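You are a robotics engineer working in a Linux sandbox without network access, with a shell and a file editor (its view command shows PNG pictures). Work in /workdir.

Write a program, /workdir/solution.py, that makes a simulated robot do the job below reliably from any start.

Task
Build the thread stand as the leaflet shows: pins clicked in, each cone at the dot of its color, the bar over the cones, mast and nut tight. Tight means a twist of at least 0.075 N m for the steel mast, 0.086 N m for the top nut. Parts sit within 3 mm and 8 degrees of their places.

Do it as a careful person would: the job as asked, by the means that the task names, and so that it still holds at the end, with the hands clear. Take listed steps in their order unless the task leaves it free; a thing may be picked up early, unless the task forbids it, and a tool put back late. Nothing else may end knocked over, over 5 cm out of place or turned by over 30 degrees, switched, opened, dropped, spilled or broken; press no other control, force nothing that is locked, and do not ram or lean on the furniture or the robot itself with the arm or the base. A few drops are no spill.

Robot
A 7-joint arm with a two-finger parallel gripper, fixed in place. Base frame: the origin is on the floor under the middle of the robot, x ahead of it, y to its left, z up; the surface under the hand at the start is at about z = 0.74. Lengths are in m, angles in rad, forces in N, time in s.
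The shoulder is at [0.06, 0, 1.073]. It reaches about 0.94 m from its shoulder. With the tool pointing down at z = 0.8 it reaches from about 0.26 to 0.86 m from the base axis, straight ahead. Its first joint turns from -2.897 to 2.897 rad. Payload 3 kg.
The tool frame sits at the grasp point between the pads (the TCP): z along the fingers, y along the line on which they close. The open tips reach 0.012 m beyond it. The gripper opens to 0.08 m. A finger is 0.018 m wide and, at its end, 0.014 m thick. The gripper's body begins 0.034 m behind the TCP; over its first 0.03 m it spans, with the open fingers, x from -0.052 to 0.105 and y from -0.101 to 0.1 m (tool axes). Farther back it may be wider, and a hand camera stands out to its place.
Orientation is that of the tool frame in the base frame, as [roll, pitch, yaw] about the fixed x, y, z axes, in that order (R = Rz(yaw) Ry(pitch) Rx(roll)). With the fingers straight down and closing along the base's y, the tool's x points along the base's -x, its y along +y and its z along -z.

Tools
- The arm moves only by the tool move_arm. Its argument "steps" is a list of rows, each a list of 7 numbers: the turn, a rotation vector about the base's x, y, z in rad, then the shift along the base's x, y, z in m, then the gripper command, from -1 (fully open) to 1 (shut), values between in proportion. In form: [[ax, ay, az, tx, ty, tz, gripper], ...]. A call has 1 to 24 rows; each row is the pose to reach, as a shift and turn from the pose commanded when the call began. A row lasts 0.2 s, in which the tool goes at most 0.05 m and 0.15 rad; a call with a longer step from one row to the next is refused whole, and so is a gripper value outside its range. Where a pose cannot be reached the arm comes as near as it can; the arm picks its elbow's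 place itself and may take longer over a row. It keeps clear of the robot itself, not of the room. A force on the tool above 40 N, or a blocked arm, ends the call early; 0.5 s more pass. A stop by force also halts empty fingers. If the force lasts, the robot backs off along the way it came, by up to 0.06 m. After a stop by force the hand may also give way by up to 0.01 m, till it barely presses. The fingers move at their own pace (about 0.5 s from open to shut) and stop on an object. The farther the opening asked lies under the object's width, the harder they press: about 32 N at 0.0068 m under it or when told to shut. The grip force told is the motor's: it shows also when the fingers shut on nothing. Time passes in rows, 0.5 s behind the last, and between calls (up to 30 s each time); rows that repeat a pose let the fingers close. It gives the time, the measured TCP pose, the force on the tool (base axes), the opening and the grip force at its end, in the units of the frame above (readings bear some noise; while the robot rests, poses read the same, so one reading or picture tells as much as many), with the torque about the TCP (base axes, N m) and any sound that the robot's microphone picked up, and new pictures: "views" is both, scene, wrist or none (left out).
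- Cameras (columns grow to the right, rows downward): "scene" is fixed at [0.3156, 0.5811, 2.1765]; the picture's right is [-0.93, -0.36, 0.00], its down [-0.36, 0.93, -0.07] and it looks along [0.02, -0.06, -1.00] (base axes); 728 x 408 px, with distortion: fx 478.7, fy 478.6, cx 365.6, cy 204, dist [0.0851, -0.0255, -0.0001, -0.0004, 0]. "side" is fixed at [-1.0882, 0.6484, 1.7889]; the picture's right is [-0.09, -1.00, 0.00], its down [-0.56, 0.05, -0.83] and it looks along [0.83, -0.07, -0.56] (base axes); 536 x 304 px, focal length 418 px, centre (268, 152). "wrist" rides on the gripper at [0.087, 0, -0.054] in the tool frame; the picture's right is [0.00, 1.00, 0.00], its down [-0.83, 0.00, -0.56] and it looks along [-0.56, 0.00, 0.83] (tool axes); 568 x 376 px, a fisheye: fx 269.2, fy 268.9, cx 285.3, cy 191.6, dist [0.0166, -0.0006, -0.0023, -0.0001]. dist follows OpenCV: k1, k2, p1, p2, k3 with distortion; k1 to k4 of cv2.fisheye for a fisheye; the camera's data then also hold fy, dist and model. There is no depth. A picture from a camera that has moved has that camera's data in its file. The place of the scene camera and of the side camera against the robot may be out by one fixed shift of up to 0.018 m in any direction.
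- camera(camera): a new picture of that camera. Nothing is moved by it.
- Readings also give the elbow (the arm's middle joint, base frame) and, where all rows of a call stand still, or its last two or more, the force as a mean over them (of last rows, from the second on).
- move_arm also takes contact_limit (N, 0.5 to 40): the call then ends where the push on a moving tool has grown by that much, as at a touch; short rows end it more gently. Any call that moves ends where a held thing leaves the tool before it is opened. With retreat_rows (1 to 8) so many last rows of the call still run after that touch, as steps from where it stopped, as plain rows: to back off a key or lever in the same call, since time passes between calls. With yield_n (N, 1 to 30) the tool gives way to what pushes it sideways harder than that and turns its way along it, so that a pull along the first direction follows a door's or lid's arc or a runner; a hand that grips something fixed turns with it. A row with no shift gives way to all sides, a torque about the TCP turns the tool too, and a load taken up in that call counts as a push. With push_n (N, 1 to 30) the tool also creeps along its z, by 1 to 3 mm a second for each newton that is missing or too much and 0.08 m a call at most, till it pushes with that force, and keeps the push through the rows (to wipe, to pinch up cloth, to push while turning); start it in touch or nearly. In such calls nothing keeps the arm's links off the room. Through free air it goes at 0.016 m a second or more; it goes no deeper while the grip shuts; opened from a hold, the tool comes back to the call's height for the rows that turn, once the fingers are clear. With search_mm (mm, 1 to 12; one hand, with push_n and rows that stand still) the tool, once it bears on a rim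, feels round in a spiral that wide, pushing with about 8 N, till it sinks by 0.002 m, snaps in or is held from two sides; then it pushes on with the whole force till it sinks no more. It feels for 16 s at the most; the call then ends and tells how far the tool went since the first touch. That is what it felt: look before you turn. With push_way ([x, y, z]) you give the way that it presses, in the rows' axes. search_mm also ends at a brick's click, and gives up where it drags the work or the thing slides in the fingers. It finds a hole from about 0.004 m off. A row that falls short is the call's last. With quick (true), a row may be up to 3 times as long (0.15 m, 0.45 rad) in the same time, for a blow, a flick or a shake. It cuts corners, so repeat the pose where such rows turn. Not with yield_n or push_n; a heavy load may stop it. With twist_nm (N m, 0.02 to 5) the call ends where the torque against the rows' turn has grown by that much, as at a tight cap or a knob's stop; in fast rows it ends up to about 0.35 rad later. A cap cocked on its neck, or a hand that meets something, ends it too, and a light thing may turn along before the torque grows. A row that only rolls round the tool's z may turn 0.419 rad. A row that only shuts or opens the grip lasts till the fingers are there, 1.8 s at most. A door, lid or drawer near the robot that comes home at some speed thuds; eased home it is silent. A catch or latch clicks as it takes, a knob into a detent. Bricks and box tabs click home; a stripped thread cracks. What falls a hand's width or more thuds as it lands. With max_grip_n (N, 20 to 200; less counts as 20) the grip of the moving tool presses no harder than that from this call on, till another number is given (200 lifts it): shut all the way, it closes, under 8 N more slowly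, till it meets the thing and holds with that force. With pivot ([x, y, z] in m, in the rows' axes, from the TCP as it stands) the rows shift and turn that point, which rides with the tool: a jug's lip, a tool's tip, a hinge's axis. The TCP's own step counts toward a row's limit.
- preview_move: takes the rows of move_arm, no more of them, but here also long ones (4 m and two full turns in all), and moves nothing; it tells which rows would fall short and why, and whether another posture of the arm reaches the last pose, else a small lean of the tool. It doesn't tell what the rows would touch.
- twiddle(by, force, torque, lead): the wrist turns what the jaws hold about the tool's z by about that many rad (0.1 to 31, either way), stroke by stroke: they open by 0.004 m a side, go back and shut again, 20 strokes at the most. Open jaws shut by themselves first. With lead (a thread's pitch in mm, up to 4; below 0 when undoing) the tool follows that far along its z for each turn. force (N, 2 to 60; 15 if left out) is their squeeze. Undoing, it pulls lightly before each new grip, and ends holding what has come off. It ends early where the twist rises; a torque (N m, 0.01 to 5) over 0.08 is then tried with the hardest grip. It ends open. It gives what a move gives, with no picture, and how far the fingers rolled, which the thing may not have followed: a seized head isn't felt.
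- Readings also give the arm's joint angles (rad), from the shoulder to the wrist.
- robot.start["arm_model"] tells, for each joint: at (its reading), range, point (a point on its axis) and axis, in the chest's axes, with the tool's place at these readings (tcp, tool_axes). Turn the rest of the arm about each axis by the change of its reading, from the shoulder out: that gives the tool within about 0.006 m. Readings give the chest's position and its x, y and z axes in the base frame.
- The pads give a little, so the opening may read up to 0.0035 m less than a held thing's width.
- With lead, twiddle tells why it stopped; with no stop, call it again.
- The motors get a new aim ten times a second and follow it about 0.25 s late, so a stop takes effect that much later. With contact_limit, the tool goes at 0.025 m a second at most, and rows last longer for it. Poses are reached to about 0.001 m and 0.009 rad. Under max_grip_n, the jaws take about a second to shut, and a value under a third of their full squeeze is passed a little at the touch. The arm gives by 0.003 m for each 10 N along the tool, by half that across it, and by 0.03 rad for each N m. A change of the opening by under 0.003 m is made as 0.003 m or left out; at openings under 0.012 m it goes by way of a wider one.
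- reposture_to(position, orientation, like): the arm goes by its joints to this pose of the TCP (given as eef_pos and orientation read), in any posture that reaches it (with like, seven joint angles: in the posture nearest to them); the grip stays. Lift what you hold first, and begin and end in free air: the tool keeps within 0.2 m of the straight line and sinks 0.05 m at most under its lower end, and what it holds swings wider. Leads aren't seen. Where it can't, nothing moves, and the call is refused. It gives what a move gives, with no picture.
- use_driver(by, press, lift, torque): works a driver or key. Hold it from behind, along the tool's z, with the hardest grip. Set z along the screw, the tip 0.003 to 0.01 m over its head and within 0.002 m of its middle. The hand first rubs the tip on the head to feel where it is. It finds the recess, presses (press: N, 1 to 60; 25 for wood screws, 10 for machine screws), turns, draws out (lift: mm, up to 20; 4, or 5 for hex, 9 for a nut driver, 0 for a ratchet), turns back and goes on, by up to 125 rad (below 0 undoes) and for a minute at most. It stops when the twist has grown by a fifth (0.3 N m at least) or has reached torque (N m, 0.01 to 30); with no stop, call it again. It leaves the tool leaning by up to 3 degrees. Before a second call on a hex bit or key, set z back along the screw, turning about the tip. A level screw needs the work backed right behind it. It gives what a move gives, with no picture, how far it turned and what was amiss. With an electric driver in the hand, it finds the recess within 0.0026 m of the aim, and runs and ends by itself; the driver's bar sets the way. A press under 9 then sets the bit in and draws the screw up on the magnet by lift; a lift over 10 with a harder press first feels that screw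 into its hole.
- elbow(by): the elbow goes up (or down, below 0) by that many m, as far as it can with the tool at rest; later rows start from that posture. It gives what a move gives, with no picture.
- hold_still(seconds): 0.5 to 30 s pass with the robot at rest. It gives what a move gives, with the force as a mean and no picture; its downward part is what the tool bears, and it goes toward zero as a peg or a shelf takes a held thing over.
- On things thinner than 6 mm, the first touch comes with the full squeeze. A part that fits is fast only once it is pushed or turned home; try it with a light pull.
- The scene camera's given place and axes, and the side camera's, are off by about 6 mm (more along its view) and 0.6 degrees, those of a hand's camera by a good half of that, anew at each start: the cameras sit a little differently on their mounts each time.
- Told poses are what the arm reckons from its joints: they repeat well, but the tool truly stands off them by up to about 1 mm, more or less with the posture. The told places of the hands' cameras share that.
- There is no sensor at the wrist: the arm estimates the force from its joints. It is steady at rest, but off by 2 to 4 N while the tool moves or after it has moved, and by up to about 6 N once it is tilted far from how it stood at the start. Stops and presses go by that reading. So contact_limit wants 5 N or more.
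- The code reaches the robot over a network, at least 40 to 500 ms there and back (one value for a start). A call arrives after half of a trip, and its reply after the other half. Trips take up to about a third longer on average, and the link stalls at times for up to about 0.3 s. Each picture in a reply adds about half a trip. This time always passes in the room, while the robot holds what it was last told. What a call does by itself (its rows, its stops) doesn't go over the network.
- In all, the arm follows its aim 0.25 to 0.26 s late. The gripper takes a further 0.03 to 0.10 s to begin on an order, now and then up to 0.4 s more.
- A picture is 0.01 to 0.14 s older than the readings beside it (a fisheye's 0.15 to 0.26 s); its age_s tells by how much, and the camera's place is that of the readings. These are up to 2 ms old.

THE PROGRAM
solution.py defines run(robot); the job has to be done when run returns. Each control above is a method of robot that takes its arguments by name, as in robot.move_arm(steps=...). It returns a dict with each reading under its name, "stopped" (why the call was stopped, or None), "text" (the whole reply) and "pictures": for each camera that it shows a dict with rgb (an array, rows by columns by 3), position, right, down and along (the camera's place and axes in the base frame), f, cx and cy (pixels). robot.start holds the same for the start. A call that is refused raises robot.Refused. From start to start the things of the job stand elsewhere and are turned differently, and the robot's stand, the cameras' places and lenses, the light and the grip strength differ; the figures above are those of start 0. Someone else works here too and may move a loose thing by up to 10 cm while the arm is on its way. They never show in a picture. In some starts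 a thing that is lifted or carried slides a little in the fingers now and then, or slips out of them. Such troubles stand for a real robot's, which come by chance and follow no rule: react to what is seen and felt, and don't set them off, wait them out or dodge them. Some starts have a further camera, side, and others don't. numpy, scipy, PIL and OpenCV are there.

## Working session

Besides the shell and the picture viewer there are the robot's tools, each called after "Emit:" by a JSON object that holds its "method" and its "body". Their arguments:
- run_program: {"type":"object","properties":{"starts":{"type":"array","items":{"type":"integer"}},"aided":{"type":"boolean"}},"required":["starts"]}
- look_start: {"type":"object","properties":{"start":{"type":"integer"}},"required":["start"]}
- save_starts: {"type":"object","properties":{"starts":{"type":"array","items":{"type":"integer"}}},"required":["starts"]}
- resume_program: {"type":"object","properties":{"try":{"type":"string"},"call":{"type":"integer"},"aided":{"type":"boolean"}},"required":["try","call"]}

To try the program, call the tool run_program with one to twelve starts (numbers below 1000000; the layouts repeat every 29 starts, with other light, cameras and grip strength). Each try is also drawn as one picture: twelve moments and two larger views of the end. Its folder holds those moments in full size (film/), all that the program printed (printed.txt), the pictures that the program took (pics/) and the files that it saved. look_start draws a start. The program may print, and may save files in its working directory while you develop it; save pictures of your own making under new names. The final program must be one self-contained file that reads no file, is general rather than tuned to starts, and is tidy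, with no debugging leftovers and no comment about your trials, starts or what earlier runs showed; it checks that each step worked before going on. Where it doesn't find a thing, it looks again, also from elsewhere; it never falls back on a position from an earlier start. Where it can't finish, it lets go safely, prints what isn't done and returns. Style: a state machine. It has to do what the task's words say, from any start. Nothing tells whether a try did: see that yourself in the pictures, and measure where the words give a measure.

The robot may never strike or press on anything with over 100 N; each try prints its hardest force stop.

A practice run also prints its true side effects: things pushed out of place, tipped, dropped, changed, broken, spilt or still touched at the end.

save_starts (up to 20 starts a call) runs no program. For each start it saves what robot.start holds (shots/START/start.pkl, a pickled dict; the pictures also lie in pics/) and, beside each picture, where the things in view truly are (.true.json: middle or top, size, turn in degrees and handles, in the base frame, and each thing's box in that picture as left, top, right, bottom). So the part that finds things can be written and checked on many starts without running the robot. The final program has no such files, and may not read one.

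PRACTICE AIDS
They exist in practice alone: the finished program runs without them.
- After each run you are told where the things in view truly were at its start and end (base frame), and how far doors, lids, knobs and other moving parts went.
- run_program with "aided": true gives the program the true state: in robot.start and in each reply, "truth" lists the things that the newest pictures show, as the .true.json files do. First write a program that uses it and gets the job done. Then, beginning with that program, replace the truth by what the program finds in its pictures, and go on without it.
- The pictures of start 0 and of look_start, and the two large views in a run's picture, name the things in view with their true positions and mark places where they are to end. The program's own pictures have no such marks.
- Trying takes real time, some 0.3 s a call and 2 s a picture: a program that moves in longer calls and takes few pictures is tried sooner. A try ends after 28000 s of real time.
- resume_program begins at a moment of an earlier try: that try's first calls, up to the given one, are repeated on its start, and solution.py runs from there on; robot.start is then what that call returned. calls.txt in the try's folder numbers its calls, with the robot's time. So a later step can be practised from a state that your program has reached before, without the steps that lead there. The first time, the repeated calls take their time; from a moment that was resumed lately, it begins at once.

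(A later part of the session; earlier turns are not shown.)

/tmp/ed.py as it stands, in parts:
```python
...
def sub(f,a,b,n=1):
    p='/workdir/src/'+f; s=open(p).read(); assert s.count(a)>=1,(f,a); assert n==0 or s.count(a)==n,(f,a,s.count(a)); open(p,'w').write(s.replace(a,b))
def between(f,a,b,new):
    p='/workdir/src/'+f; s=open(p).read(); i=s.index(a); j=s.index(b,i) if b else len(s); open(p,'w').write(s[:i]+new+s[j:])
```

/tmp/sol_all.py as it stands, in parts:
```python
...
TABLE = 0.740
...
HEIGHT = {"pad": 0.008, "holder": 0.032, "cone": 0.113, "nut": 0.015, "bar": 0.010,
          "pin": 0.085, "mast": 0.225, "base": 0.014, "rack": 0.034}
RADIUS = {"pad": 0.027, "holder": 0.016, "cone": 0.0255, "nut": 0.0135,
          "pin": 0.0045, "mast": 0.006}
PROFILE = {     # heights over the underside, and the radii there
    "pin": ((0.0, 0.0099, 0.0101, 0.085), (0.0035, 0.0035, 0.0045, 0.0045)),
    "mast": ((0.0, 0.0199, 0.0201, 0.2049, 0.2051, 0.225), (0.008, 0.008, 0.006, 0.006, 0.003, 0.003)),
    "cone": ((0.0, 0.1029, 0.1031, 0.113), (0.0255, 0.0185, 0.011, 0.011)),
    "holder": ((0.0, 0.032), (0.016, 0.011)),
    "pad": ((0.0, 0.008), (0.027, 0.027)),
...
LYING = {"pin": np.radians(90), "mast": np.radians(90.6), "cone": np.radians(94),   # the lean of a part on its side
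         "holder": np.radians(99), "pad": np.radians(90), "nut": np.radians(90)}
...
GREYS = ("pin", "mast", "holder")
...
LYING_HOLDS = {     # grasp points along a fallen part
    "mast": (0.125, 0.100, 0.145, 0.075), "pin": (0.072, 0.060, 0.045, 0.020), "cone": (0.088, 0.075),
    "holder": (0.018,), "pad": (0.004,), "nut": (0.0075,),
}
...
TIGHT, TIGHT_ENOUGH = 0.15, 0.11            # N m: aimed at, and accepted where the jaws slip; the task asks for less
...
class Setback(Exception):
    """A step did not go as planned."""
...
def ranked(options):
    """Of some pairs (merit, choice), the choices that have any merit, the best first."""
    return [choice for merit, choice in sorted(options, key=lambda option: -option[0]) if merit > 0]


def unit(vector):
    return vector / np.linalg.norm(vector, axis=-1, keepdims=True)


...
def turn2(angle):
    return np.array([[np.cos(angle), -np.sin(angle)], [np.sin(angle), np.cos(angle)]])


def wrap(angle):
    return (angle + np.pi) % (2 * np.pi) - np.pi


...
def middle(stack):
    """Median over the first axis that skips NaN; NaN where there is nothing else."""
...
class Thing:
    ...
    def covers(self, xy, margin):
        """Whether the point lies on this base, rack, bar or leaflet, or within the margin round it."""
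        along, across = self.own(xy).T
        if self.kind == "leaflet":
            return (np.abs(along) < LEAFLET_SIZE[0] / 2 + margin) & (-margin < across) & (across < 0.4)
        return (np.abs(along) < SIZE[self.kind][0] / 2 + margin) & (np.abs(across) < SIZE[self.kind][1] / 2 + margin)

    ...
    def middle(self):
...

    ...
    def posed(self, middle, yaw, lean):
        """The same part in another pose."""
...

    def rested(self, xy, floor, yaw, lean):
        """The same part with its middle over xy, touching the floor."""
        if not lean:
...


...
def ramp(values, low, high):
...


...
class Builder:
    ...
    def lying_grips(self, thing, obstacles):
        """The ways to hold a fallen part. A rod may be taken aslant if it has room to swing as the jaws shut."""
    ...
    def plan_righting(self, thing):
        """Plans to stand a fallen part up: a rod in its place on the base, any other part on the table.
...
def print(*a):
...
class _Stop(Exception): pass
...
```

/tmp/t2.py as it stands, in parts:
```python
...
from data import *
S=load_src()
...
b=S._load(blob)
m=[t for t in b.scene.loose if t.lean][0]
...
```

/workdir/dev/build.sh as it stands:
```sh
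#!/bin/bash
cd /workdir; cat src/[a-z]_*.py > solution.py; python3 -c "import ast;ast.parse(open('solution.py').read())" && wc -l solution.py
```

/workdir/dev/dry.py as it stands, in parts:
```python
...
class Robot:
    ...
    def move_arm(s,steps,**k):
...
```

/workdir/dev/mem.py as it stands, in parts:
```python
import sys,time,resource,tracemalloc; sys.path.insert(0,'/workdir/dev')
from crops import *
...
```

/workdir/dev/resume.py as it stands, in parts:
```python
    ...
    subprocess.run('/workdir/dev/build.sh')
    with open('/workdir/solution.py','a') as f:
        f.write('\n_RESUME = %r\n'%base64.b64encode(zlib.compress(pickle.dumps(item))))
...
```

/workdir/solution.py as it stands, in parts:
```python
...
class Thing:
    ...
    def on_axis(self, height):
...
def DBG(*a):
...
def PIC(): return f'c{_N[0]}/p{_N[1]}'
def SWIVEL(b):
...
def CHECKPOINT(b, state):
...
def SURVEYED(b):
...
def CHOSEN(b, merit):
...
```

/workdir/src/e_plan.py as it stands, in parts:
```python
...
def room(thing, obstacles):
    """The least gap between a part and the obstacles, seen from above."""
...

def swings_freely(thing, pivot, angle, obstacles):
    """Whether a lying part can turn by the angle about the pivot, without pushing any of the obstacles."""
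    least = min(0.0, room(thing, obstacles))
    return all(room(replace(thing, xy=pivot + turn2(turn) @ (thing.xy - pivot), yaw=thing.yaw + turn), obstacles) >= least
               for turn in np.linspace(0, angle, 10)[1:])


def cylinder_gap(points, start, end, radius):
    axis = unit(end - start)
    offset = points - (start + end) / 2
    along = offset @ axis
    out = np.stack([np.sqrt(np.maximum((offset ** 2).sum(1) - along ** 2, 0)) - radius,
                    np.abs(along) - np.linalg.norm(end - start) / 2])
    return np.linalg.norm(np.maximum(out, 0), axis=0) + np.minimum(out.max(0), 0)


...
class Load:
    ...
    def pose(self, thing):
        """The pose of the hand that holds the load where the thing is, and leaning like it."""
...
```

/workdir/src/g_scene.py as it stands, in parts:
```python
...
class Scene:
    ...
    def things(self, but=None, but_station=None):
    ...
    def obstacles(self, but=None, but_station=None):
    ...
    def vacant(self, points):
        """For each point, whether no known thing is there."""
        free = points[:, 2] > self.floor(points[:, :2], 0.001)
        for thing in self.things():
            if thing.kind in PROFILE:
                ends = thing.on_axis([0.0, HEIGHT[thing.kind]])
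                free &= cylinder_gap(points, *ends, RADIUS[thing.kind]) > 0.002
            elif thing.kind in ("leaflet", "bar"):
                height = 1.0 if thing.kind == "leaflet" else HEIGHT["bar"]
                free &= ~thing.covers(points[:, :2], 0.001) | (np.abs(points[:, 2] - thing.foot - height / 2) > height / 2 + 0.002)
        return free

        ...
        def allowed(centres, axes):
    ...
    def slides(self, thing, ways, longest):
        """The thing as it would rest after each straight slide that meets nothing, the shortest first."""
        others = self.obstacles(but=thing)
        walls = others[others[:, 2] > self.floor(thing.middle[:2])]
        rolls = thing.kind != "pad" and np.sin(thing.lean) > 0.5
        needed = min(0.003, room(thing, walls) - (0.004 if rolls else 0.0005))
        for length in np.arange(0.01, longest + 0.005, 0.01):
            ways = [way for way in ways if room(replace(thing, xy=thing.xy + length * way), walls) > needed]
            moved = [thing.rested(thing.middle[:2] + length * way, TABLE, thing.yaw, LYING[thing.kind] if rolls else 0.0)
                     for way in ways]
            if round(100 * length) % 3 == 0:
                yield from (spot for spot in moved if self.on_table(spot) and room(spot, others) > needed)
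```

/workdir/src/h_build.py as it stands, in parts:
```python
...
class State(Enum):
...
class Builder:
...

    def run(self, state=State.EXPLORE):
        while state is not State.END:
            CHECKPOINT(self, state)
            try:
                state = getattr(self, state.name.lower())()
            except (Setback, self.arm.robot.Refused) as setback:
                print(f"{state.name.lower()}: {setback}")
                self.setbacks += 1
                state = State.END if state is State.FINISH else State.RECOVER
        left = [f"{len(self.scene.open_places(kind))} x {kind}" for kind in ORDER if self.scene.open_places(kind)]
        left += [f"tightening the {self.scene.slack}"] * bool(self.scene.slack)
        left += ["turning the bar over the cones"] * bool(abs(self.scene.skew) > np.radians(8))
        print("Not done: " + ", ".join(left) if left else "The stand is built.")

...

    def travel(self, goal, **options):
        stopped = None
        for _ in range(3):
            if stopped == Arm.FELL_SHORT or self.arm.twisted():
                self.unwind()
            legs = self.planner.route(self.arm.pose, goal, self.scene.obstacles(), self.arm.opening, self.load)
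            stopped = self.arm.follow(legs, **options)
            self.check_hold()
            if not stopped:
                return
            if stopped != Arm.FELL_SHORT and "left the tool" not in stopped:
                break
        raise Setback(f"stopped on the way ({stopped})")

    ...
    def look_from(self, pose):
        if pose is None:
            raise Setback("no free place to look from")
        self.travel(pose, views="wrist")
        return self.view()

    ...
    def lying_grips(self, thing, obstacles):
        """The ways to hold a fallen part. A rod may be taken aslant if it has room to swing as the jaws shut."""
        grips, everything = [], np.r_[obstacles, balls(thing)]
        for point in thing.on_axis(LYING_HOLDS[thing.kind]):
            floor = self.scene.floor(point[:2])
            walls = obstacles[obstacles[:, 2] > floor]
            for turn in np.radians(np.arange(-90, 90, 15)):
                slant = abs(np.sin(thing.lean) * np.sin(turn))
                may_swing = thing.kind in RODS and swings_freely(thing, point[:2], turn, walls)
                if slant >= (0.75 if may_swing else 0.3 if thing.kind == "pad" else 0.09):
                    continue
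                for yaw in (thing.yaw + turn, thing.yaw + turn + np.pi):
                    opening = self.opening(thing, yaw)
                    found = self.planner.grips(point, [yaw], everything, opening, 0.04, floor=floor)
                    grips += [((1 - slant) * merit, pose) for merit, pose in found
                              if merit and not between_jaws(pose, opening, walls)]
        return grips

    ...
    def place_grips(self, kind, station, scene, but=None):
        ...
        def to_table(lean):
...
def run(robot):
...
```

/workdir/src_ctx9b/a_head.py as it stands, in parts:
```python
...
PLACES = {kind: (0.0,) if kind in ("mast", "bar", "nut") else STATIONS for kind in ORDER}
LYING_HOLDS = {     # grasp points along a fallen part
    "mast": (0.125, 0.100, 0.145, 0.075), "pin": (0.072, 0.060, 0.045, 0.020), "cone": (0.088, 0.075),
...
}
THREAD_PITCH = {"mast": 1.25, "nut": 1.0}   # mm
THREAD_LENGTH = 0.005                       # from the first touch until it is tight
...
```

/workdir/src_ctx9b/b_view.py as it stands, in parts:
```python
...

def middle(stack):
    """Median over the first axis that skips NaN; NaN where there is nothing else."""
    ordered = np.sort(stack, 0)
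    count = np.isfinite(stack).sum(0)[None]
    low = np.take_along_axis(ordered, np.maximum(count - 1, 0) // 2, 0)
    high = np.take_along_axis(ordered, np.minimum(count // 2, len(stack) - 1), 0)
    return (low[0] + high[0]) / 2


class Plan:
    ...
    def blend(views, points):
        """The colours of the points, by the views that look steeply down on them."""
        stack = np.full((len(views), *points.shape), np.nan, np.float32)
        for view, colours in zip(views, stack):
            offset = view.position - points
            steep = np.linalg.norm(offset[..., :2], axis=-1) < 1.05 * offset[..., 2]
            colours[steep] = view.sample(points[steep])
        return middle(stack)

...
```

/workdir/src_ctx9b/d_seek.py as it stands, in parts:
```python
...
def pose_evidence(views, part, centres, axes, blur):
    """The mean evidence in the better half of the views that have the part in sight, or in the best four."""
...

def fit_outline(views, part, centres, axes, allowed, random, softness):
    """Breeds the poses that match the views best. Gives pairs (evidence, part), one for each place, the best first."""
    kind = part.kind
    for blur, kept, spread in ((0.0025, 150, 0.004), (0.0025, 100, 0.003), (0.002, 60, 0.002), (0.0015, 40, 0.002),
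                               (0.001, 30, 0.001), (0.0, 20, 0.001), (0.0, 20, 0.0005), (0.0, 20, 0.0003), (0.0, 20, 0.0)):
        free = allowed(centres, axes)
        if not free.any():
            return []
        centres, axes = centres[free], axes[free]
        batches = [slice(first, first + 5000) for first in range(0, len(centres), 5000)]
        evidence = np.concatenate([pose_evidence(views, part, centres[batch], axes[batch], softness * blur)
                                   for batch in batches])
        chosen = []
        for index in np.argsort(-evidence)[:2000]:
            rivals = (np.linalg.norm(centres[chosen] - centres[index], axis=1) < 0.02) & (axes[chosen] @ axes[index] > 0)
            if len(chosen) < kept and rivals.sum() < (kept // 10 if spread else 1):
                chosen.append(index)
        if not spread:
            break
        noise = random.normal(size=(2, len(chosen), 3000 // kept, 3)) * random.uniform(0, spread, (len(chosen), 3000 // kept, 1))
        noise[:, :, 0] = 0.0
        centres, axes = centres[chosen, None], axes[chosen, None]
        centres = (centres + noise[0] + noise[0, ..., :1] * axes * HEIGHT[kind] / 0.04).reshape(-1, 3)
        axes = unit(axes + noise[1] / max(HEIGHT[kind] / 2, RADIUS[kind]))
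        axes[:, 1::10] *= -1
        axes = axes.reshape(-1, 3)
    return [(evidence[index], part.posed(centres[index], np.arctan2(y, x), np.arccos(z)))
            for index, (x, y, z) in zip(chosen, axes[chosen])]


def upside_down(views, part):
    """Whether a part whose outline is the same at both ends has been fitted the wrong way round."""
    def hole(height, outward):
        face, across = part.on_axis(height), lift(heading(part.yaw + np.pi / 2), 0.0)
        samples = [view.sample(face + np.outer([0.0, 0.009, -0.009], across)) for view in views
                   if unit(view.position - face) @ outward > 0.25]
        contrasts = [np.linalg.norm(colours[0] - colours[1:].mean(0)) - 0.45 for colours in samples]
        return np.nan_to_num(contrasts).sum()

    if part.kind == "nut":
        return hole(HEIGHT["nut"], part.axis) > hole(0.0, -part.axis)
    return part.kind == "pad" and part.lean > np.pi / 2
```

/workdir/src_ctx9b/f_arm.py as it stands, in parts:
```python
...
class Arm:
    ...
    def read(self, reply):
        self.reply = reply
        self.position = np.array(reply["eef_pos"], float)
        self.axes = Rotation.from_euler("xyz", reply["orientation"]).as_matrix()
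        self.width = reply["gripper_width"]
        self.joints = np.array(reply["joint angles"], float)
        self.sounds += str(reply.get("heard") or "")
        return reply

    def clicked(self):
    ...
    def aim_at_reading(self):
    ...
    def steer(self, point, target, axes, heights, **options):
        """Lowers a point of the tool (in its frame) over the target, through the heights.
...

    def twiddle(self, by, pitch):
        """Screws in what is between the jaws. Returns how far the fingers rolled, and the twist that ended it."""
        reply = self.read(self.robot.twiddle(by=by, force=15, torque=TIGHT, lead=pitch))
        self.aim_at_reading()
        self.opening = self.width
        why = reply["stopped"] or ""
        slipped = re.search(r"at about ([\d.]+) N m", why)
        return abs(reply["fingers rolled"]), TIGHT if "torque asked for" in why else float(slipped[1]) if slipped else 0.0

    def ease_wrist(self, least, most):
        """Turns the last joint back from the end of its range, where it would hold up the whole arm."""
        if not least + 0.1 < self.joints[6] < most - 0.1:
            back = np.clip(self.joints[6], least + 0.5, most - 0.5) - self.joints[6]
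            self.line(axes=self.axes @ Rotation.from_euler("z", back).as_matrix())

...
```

View /workdir/v/a.png

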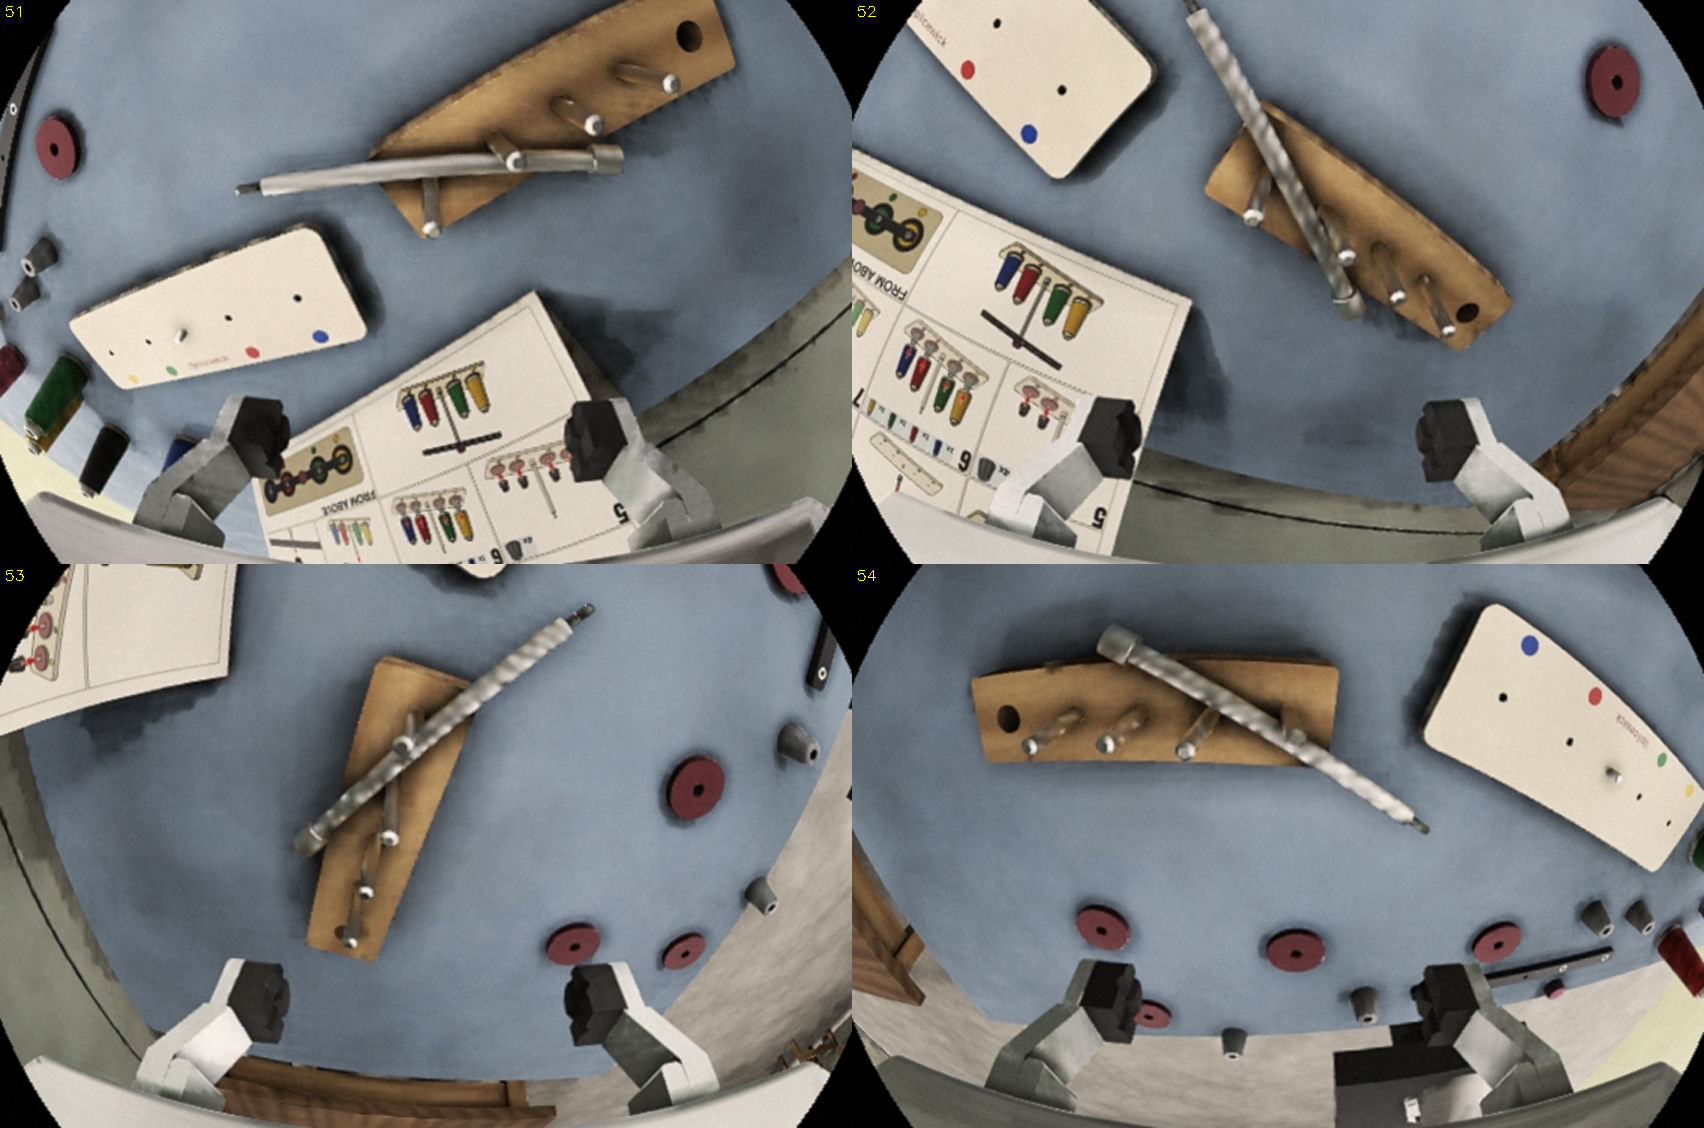

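```bash
cd /workdir && sed -i '/matplotlib/d' /tmp/t2.py && cat >> /tmp/t2.py <<'EOF'
b.planner.daring=0
for h in (0.155,0.16,0.165,0.17,0.18,0.19):
    S.LYING_HOLDS['mast']=(h,)
    g=b.lying_grips(m,ob)
    print('hold',h,len(g))
    for me,po in sorted(g,key=lambda x:-x[0])[:3]: print('  ',round(me,2),po.position,np.degrees(S.wrap(po.yaw-m.yaw)).round(),np.degrees(po.tilt).round())
    print(b.plan_righting(m))
EOF
python3 /tmp/t2.py | tail -40
```

```text
pad [0.5  0.25]
pad [0.4  0.43]
holder [ 0.5  -0.08]
holder [ 0.48 -0.16]
holder [0.42 0.18]
holder [0.35 0.34]
nut [ 0.37 -0.07]
mast [0.79 0.32]
daring 0 0
daring 0.002 0
daring 0.005 0
hold 0.155 0
False
hold 0.16 1
   0.17 [0.69 0.2  0.78] -180.0 12.0
== mast None from [0.79 0.33] r 0.80 tilt 12/12 lean 91 merit 0.09 rel 26 -> -56 [0.44 0.56]
True
hold 0.165 2
   0.48 [0.68 0.2  0.78] -180.0 12.0
   0.34 [0.68 0.2  0.78] -180.0 8.0
== mast None from [0.79 0.33] r 0.80 tilt 12/12 lean 91 merit 0.24 rel 26 -> -56 [0.43 0.56]
True
hold 0.17 4
   0.66 [0.68 0.19 0.78] -180.0 12.0
   0.63 [0.68 0.19 0.78] -180.0 8.0
   0.49 [0.68 0.19 0.78] -180.0 4.0
== mast None from [0.79 0.33] r 0.80 tilt 12/12 lean 91 merit 0.34 rel 26 -> -56 [0.43 0.56]
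True
hold 0.18 7
   0.76 [0.67 0.19 0.78] -180.0 0.0
   0.76 [0.67 0.19 0.78] -180.0 4.0
   0.73 [0.67 0.19 0.78] -180.0 8.0
== mast None from [0.79 0.33] r 0.80 tilt 0/0 lean 91 merit 0.40 rel 26 -> -57 [0.42 0.56]
True
hold 0.19 8
   0.76 [0.67 0.18 0.78] -180.0 -12.0
   0.76 [0.67 0.18 0.78] -180.0 -8.0
   0.76 [0.67 0.18 0.78] -180.0 -4.0
== mast None from [0.79 0.33] r 0.80 tilt -8/-8 lean 91 merit 0.43 rel 26 -> 176 [0.64 0.39]
True
```

```bash
cd /workdir && cat > /tmp/x4.py <<'EOF'
LYING_HOLDS['mast'] = (0.125, 0.100, 0.145, 0.075, 0.17)
def SETUP(robot):
    Builder.MOST_SETBACKS = 5
    choose = Builder.choose
    def choose2(b):
        if b.scene.step != 'mast' and not b.scene.slack and not any(t.lean for t in b.scene.loose): raise _Stop()
        return choose(b)
    Builder.choose = choose2
EOF
python3 dev/resume.py 046_start18 74 CHOOSE /tmp/x4.py; sed -n 70,80p runs/046_start18/calls.txt | cut -c1-150
```

```text
2629 solution.py
resume at call 74 CHOOSE
70 264.4 s move_arm
71 269.4 s move_arm
72 273.0 s move_arm
73 276.9 s move_arm
74 280.8 s move_arm
75 302.1 s move_arm
76 307.2 s move_arm
77 309.9 s move_arm
78 311.2 s move_arm
79 312.3 s move_arm
80 313.4 s move_arm
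```

Emit:
{"method": "resume_program", "body": {"try": "046_start18", "call": 74}}

```text
start 18: the program ran to its end; ended at 670 s after 94 calls; force stops 0; side effects: none; picture: runs/047_start18/film.png
truly, at the start (base frame, m): thread stand base middle [0.669, -0.017, 0.754], turned 63.0 degrees; felt pad middle [0.401, 0.431, 0.744], turned 154.0 degrees; cone holder middle [0.349, 0.338, 0.756], turned -27.0 degrees; yellow thread cone middle [0.569, -0.317, 0.796], turned -1.0 degrees; felt pad middle [0.547, 0.428, 0.744], turned -87.0 degrees; cone holder middle [0.496, -0.077, 0.756], turned -168.0 degrees; green thread cone middle [0.569, -0.241, 0.796], turned -96.0 degrees; felt pad middle [0.479, 0.046, 0.744], turned 21.0 degrees; cone holder middle [0.415, 0.183, 0.756], turned 171.0 degrees; red thread cone middle [0.405, -0.278, 0.796], turned -9.0 degrees; felt pad middle [0.502, 0.25, 0.744], turned 76.0 degrees; cone holder middle [0.481, -0.157, 0.756], turned 20.0 degrees; blue thread cone middle [0.756, -0.24, 0.796], turned 66.0 degrees; thread guide bar middle [0.414, -0.009, 0.745], turned -90.0 degrees; spool pin middle [0.725, 0.234, 0.788], turned -100.0 degrees; spool pin middle [0.732, 0.275, 0.788], turned -100.0 degrees
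truly, at the end (base frame, m): thread stand base middle [0.669, -0.017, 0.754], turned 63.0 degrees; felt pad middle [0.401, 0.431, 0.744], turned 154.0 degrees; cone holder middle [0.349, 0.338, 0.756], turned -27.0 degrees; yellow thread cone middle [0.569, -0.317, 0.796], turned -1.0 degrees; felt pad middle [0.547, 0.428, 0.744], turned -87.0 degrees; cone holder middle [0.496, -0.077, 0.756], turned -168.0 degrees; green thread cone middle [0.569, -0.241, 0.796], turned -96.0 degrees; felt pad middle [0.479, 0.046, 0.744], turned 21.0 degrees; cone holder middle [0.415, 0.183, 0.756], turned 171.0 degrees; red thread cone middle [0.405, -0.278, 0.796], turned -9.0 degrees; felt pad middle [0.502, 0.25, 0.744], turned 76.0 degrees; cone holder middle [0.481, -0.157, 0.756], turned 20.0 degrees; blue thread cone middle [0.756, -0.24, 0.796], turned 66.0 degrees; thread guide bar middle [0.414, -0.009, 0.745], turned -90.0 degrees; spool pin middle [0.727, 0.233, 0.789], turned -98.0 degrees; spool pin middle [0.731, 0.277, 0.789], turned -96.0 degrees
```

```bash
cd /workdir && grep -v "unw\|survey\|  base" runs/047_start18/debug.txt | cut -c1-190 | head -50
```

```text
== mast None from [0.79 0.33] r 0.80 tilt 12/12 lean 91 merit 0.34 rel 26 -> -56 [0.43 0.56]
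  there True c76/p1
  at [-0.08  0.36 -0.13] swivel 5
  grip 0.0111 43.8 c82/p2
  over [0.53 0.5  2.35] swivel 11
  lowered [ 0.03  0.4  -0.55] 
  seek mast [((0.58), [0.488, 0.558, 0.749]), ((0.53), [0.487, 0.557, 0.752]), ((0.43), [0.508, 0.557, 0.749])]
  refit 0.61 ([0.486, 0.5583, 0.7481], ([179.71,  91.8 ]))
  close c125/p29
== mast 0.0 from [0.6  0.56] r 0.78 tilt -35/56 lean 91 merit 0.39 rel 134 -> 63 
  there True c126/p30
  at [ 0.26  0.41 -0.29] swivel 23
  grip 0.0111 44.4 c132/p31
  arrive c136/p32 0.0111
  over [-0.08  0.11  1.71] swivel 4
  lowered [ 0.24 -0.83 -8.67] 
  twiddle [-0.47 -0.01 -1.2 ] 10.001 None None
  twiddle [-0.27 -0.31 -1.5 ] 10.001 None None
  twiddle [-0.37 -0.71 -2.1 ] 5.149 None the twist at the wrist rose to the torque asked for
  rod stands 0.6944
  done c168/p33 669.7 
```

View /workdir/runs/047_start18/film.png

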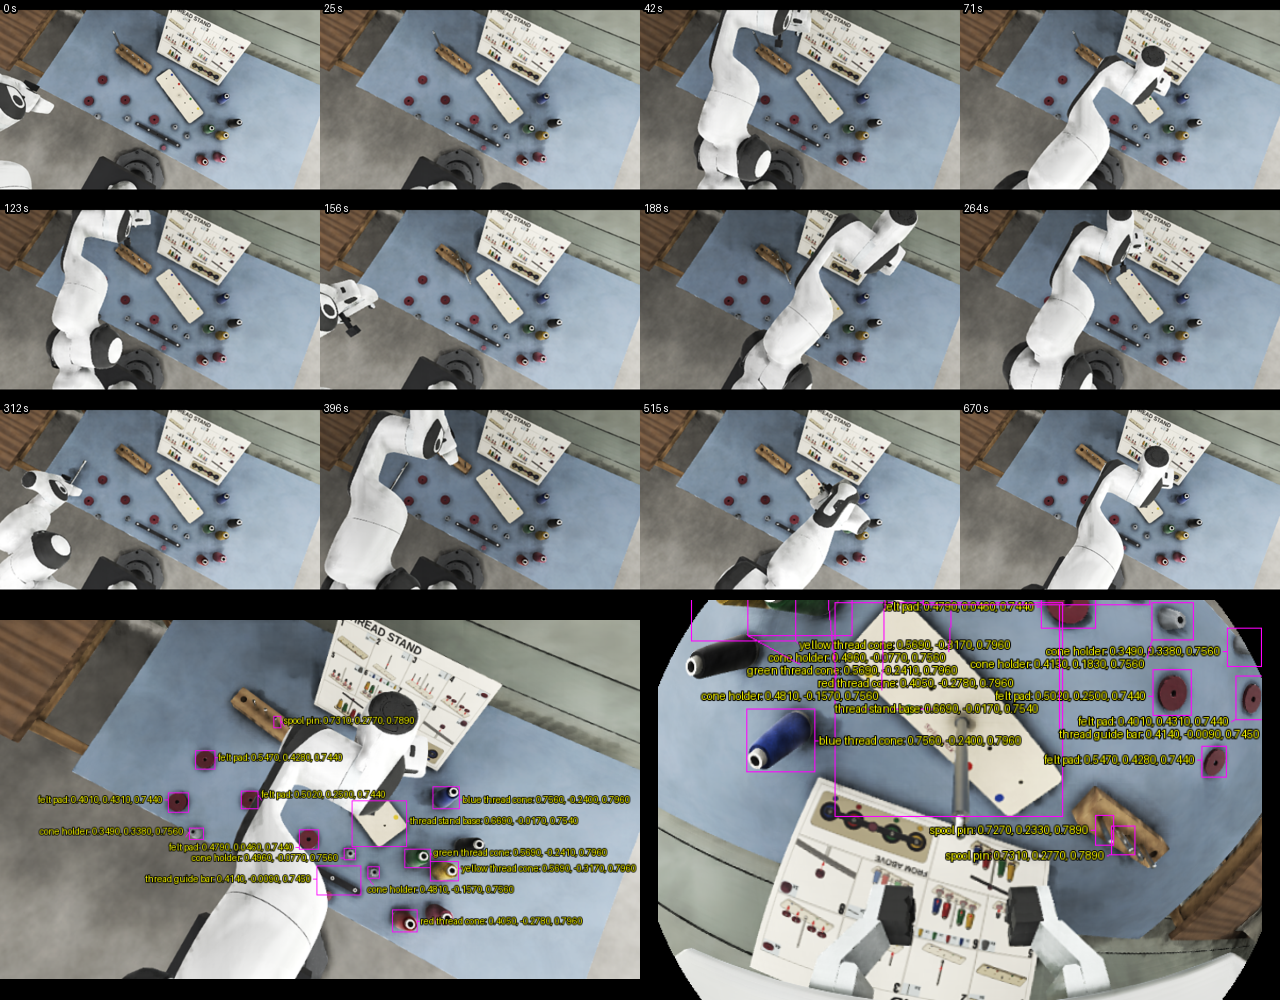

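```bash
cd /workdir && cat > /tmp/e2.py <<'EOF'
import sys; sys.path.insert(0,'/workdir/dev')
from ed import *
between('a_head.py','LYING_HOLDS = {','THREAD_PITCH =','''LYING_HOLDS = {     # grasp points along a fallen part, the best first
    "mast": (0.125, 0.100, 0.145, 0.075, 0.170, 0.045), "pin": (0.072, 0.060, 0.045, 0.020),
    "cone": (0.088, 0.075), "holder": (0.018,), "pad": (0.004,), "nut": (0.0075,),
}
''')
sub('h_build.py','for point in thing.on_axis(LYING_HOLDS[thing.kind]):','for rank, point in enumerate(thing.on_axis(LYING_HOLDS[thing.kind])):')
sub('h_build.py','grips += [((1 - slant) * merit, pose)','grips += [((1 - slant) * 0.95 ** rank * merit, pose)')
EOF
python3 /tmp/e2.py
cat > dev/final.py <<'EOF'
# builds the clean solution.py from src/ (without the debug tail and debug calls)
import glob,re,ast,sys
out=[]
for f in sorted(glob.glob('/workdir/src/[a-y]_*.py')):
    for line in open(f):
        if re.search(r'\b(DBG|CHECKPOINT|SURVEYED|CHOSEN)\(',line): continue
        out.append(line)
s=''.join(out).rstrip('\n')+'\n'
a='    def run(self, state=State.EXPLORE):\n'; assert a in s
s=s.replace(a,'    def run(self):\n        state = State.EXPLORE\n')
ast.parse(s)
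assert not re.search(r'\b(PIC|SWIVEL)\(|open\(',s.replace('.open(','')), 'leftover'
open(sys.argv[1] if len(sys.argv)>1 else '/workdir/solution.py','w').write(s)
print(s.count('\n'),'lines')
for i,l in enumerate(s.split('\n'),1):
    if len(l)>120: print(i,len(l),l.strip())
EOF
python3 dev/final.py /tmp/clean.py; python3 -m pyflakes /tmp/clean.py 2>&1 | head -3
```

```text
2466 lines
656 128 return ramp(light, -1.1, -0.8) * ramp(warmth, 0.05, 0.12) * ramp(warmth, 0.6, 0.45) * ramp(np.abs(redness - 0.1), 0.2, 0.12)
733 123 (0.001, 30, 0.001), (0.0, 20, 0.001), (0.0, 20, 0.0005), (0.0, 20, 0.0003), (0.0, 20, 0.0)):
743 121 rivals = (np.linalg.norm(centres[chosen] - centres[index], axis=1) < 0.02) & (axes[chosen] @ axes[index] > 0)
748 129 noise = random.normal(size=(2, len(chosen), 3000 // kept, 3)) * random.uniform(0, spread, (len(chosen), 3000 // kept, 1))
833 122 return all(room(replace(thing, xy=pivot + turn2(turn) @ (thing.xy - pivot), yaw=thing.yaw + turn), obstacles) >= least
1194 125 reply = self.read(self.robot.move_arm(steps=np.array(rows).tolist(), views="none" if path else views, **options))
1271 122 return abs(reply["fingers rolled"]), TIGHT if "torque asked for" in why else float(slipped[1]) if slipped else 0.0
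1480 131 free &= ~thing.covers(points[:, :2], 0.001) | (np.abs(points[:, 2] - thing.foot - height / 2) > height / 2 + 0.002)
1485 125 alike = [thing for thing in self.things() if thing.kind in PROFILE and (thing.kind in GREYS) == (part.kind in GREYS)]
1637 121 moved = [thing.rested(thing.middle[:2] + length * way, TABLE, thing.yaw, LYING[thing.kind] if rolls else 0.0)
1932 121 if "nut" in (kind, scene.slack) and abs(scene.skew) > np.radians(2.5) and self.alignments < self.MOST_ALIGNMENTS:
2008 121 for way in ways + [to_table(LYING[kind] + extra) for extra in (0.0, 0.2, 0.4) if extra == 0 or thing.lean > 2.3]:
2120 124 arm.steer(np.zeros(3), start.position[:2], start.axes, start.position[2] + np.array([0.018, 0.01]), contact_limit=7)
2322 126 poses = ranked((merit / (0.1 + abs(pose.tilt)), pose) for merit, pose in self.place_grips("pad", station, self.scene))
python3.13: No module named pyflakes
```

```bash
cd /workdir && cat > /tmp/e3.py <<'EOF'
import sys; sys.path.insert(0,'/workdir/dev')
from ed import *
sub('d_seek.py','''    return ramp(light, -1.1, -0.8) * ramp(warmth, 0.05, 0.12) * ramp(warmth, 0.6, 0.45) * ramp(np.abs(redness - 0.1), 0.2, 0.12)
''','''    return (ramp(light, -1.1, -0.8) * ramp(warmth, 0.05, 0.12) * ramp(warmth, 0.6, 0.45)
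            * ramp(np.abs(redness - 0.1), 0.2, 0.12))
''')
between('d_seek.py','def fit_outline(','def upside_down(','''BREEDING = (    # for each round: the blur of the edges, how many poses are kept, and how far their offspring spread
    (0.0025, 150, 0.004), (0.0025, 100, 0.003), (0.002, 60, 0.002), (0.0015, 40, 0.002), (0.001, 30, 0.001),
    (0.0, 20, 0.001), (0.0, 20, 0.0005), (0.0, 20, 0.0003), (0.0, 20, 0.0),
)


def fit_outline(views, part, centres, axes, allowed, random, softness):
    """Breeds the poses that match the views best. Gives pairs (evidence, part), one for each place, the best first."""
    kind = part.kind
    for blur, kept, spread in BREEDING:
        free = allowed(centres, axes)
        if not free.any():
            return []
        centres, axes = centres[free], axes[free]
        batches = [slice(first, first + 5000) for first in range(0, len(centres), 5000)]
        evidence = np.concatenate([pose_evidence(views, part, centres[batch], axes[batch], softness * blur)
                                   for batch in batches])
        chosen = []
        for index in np.argsort(-evidence)[:2000]:
            near = np.linalg.norm(centres[chosen] - centres[index], axis=1) < 0.02
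            rivals = np.sum(near & (axes[chosen] @ axes[index] > 0))
            if len(chosen) < kept and rivals < (kept // 10 if spread else 1):
                chosen.append(index)
        if not spread:
            break
        brood = (len(chosen), 3000 // kept)
        noise = random.normal(size=(2, *brood, 3)) * random.uniform(0, spread, (*brood, 1))
        noise[:, :, 0] = 0.0
        centres, axes = centres[chosen, None], axes[chosen, None]
        centres = (centres + noise[0] + noise[0, ..., :1] * axes * HEIGHT[kind] / 0.04).reshape(-1, 3)
        axes = unit(axes + noise[1] / max(HEIGHT[kind] / 2, RADIUS[kind]))
        axes[:, 1::10] *= -1
        axes = axes.reshape(-1, 3)
    return [(evidence[index], part.posed(centres[index], np.arctan2(y, x), np.arccos(z)))
            for index, (x, y, z) in zip(chosen, axes[chosen])]


''')
between('e_plan.py','def swings_freely(','def cylinder_gap(','''def swings_freely(thing, pivot, angle, obstacles):
    """Whether a lying part can turn by the angle about the pivot, without pushing any of the obstacles."""
    least = min(0.0, room(thing, obstacles))
    stages = (replace(thing, xy=pivot + turn2(turn) @ (thing.xy - pivot), yaw=thing.yaw + turn)
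              for turn in np.linspace(0, angle, 10)[1:])
    return all(room(stage, obstacles) >= least for stage in stages)


''')
sub('f_arm.py','''            reply = self.read(self.robot.move_arm(steps=np.array(rows).tolist(), views="none" if path else views, **options))
''','''            reply = self.robot.move_arm(steps=np.array(rows).tolist(), views="none" if path else views, **options)
            self.read(reply)
''')
between('f_arm.py','    def twiddle(','    def ease_wrist(','''    def twiddle(self, by, pitch):
        """Screws in what is between the jaws. Returns how far the fingers rolled, and the twist that ended it."""
        self.read(self.robot.twiddle(by=by, force=15, torque=TIGHT, lead=pitch))
        self.aim_at_reading()
        self.opening = self.width
        rolled, why = abs(self.reply["fingers rolled"]), self.reply["stopped"] or ""
        if "torque asked for" in why:
            return rolled, TIGHT
        slipped = re.search(r"at about ([\\d.]+) N m", why)
        return rolled, float(slipped[1]) if slipped else 0.0

''')
sub('f_arm.py','''        self.sounds += str(reply.get("heard") or "")
        return reply
''','''        self.sounds += str(reply.get("heard") or "")
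''')
sub('g_scene.py','''                height = 1.0 if thing.kind == "leaflet" else HEIGHT["bar"]
                free &= ~thing.covers(points[:, :2], 0.001) | (np.abs(points[:, 2] - thing.foot - height / 2) > height / 2 + 0.002)
''','''                top = np.inf if thing.kind == "leaflet" else thing.top
                level = (thing.foot - 0.002 <= points[:, 2]) & (points[:, 2] <= top + 0.002)
                free &= ~(level & thing.covers(points[:, :2], 0.001))
''')
sub('g_scene.py','''        alike = [thing for thing in self.things() if thing.kind in PROFILE and (thing.kind in GREYS) == (part.kind in GREYS)]
''','''        alike = [thing for thing in self.things()
                 if thing.kind in PROFILE and (thing.kind in GREYS) == (part.kind in GREYS)]
''')
sub('g_scene.py','''        needed = min(0.003, room(thing, walls) - (0.004 if rolls else 0.0005))
''','''        lean = LYING[thing.kind] if rolls else 0.0
        needed = min(0.003, room(thing, walls) - (0.004 if rolls else 0.0005))
''')
sub('g_scene.py','''            moved = [thing.rested(thing.middle[:2] + length * way, TABLE, thing.yaw, LYING[thing.kind] if rolls else 0.0)
                     for way in ways]
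''','''            moved = [thing.rested(thing.middle[:2] + length * way, TABLE, thing.yaw, lean) for way in ways]
''')
sub('h_build.py','''        if "nut" in (kind, scene.slack) and abs(scene.skew) > np.radians(2.5) and self.alignments < self.MOST_ALIGNMENTS:
''','''        bar_can_turn = "nut" in (kind, scene.slack) and self.alignments < self.MOST_ALIGNMENTS
        if bar_can_turn and abs(scene.skew) > np.radians(2.5):
''')
sub('h_build.py','''        for way in ways + [to_table(LYING[kind] + extra) for extra in (0.0, 0.2, 0.4) if extra == 0 or thing.lean > 2.3]:
''','''        ways += [to_table(LYING[kind] + extra) for extra in ((0.0, 0.2, 0.4) if thing.lean > 2.3 else (0.0,))]
        for way in ways:
''')
sub('h_build.py','''        arm.steer(np.zeros(3), start.position[:2], start.axes, start.position[2] + np.array([0.018, 0.01]), contact_limit=7)
''','''        heights = start.position[2] + np.array([0.018, 0.01])
        arm.steer(np.zeros(3), start.position[:2], start.axes, heights, contact_limit=7)
''')
sub('h_build.py','''        poses = ranked((merit / (0.1 + abs(pose.tilt)), pose) for merit, pose in self.place_grips("pad", station, self.scene))
''','''        grips = self.place_grips("pad", station, self.scene)
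        poses = ranked((merit / (0.1 + abs(pose.tilt)), pose) for merit, pose in grips)
''')
EOF
python3 /tmp/e3.py && python3 dev/final.py /tmp/clean.py && grep -n "self.read(\|arm.read(" src/*.py | cut -c1-150
cat > dev/lint.py <<'EOF'
import ast,sys,re,builtins
s=open(sys.argv[1]).read(); t=ast.parse(s)
# unused top-level names / methods / attributes / locals
words=re.findall(r'\w+',s)
from collections import Counter
C=Counter(words)
for n in ast.walk(t):
    if isinstance(n,(ast.FunctionDef,ast.ClassDef)) and C[n.name]<2 and n.name.upper() not in C: print('unused def',n.name)
for n in t.body:
    if isinstance(n,ast.Assign):
        for x in ast.walk(n.targets[0]):
            if isinstance(x,ast.Name) and C[x.id]<2: print('unused const',x.id)
    if isinstance(n,(ast.Import,ast.ImportFrom)):
        for a in n.names:
            if C[a.asname or a.name]<2: print('unused import',a.name)
top={x.name for x in t.body if isinstance(x,(ast.FunctionDef,ast.ClassDef))}|{y.id for x in t.body if isinstance(x,ast.Assign) for y in ast.walk(x.targets[0]) if isinstance(y,ast.Name)}|{(a.asname or a.name) for x in t.body if isinstance(x,(ast.Import,ast.ImportFrom)) for a in x.names}
fs=[x for x in t.body if isinstance(x,ast.FunctionDef)]+[y for x in t.body if isinstance(x,ast.ClassDef) for y in x.body if isinstance(y,ast.FunctionDef)]
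for f in fs:
    st={x.id for x in ast.walk(f) if isinstance(x,ast.Name) and isinstance(x.ctx,ast.Store)}|{x.arg for x in ast.walk(f) if isinstance(x,ast.arg)}|{x.name for x in ast.walk(f) if isinstance(x,(ast.FunctionDef,ast.ExceptHandler)) and x is not f and x.name}
    ld={x.id for x in ast.walk(f) if isinstance(x,ast.Name) and isinstance(x.ctx,ast.Load)}
    for v in st-ld-{'_','self'}: print('unused local',f.name,v)
    for v in ld-st-top-set(dir(builtins)): print('UNDEFINED',f.name,v)
    for v in st&top: print('shadows',f.name,v)
st={x.attr for x in ast.walk(t) if isinstance(x,ast.Attribute) and isinstance(x.ctx,ast.Store)}
ld={x.attr for x in ast.walk(t) if isinstance(x,ast.Attribute) and isinstance(x.ctx,ast.Load)}
print('attrs never read',st-ld)
EOF
python3 dev/lint.py /tmp/clean.py
```

```text
2483 lines
src/f_arm.py:13:        self.read(robot.start)
src/f_arm.py:65:            self.read(reply)
src/f_arm.py:139:        self.read(self.robot.twiddle(by=by, force=15, torque=TIGHT, lead=pitch))
src/f_arm.py:155:        self.read(self.robot.elbow(by=0.3))
src/f_arm.py:165:            self.read(self.robot.reposture_to(position=pose.position.tolist(), orientation=orientation.tolist(),
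shadows posed middle
attrs never read set()
```

```bash
cd /workdir && cat > /tmp/e4.py <<'EOF'
import sys; sys.path.insert(0,'/workdir/dev')
from ed import *
sub('b_view.py','def middle(stack):','def nan_median(stack):')
sub('b_view.py','return middle(stack)','return nan_median(stack)')
sub('d_measure.py','return middle(','return nan_median(',2)
sub('h_build.py','''    def travel(self, goal, **options):
        stopped = None
''','''    def travel(self, goal, **options):
        """Takes the hand to a pose by a free way, and makes sure that the load has come along."""
        if goal is None:
            raise Setback("no free place in reach for the hand")
        stopped = None
''')
sub('h_build.py','''        if pose is None:
            raise Setback("no free place to look from")
''','')
sub('h_build.py','except (Setback, self.arm.robot.Refused) as setback:','except (Setback, self.arm.robot.Refused, ValueError) as setback:')
EOF
python3 /tmp/e4.py && python3 dev/final.py /tmp/clean.py && python3 dev/lint.py /tmp/clean.py; dev/build.sh; cp -r src src_ctx10a; df -h /workdir | tail -1; du -sh runs; cat dev/brief.py
```

```text
2484 lines
attrs never read set()
2647 solution.py
/dev/vda        252G  4.6G   77G   6% /
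3.0G	runs
# usage: brief.py RUNPREFIX... : the noteworthy lines of debug.txt
import sys,glob,re
for pre in sys.argv[1:]:
  for r in sorted(glob.glob(f'/workdir/runs/{pre}*')):
    print('---',r.split('/')[-1]); job=''; shown=False; lastjob=None; n=0
    for l in open(r+'/debug.txt'):
        l=l.rstrip()
        if l.startswith('=='):
            job=l; shown=' None ' in l
            if shown: print(job[3:90])
            continue
        if 'held thing left' in l and 'pad' in job and l.strip().startswith('!!'): continue
        if re.match(r'\s*(>>>|!!|search|lost|\*\* (?!unwo)|touch|dragged|there False)',l) or 'skew' in l and abs(float(l.split()[-1]))>2.5:
            if not shown and job: print(job[3:70]); shown=True
            n=n+1 if job==lastjob else 0; lastjob=job
            if n<9 or "built" in l or "Not done" in l: print("  ",l.strip()[:115])
            last=l
```

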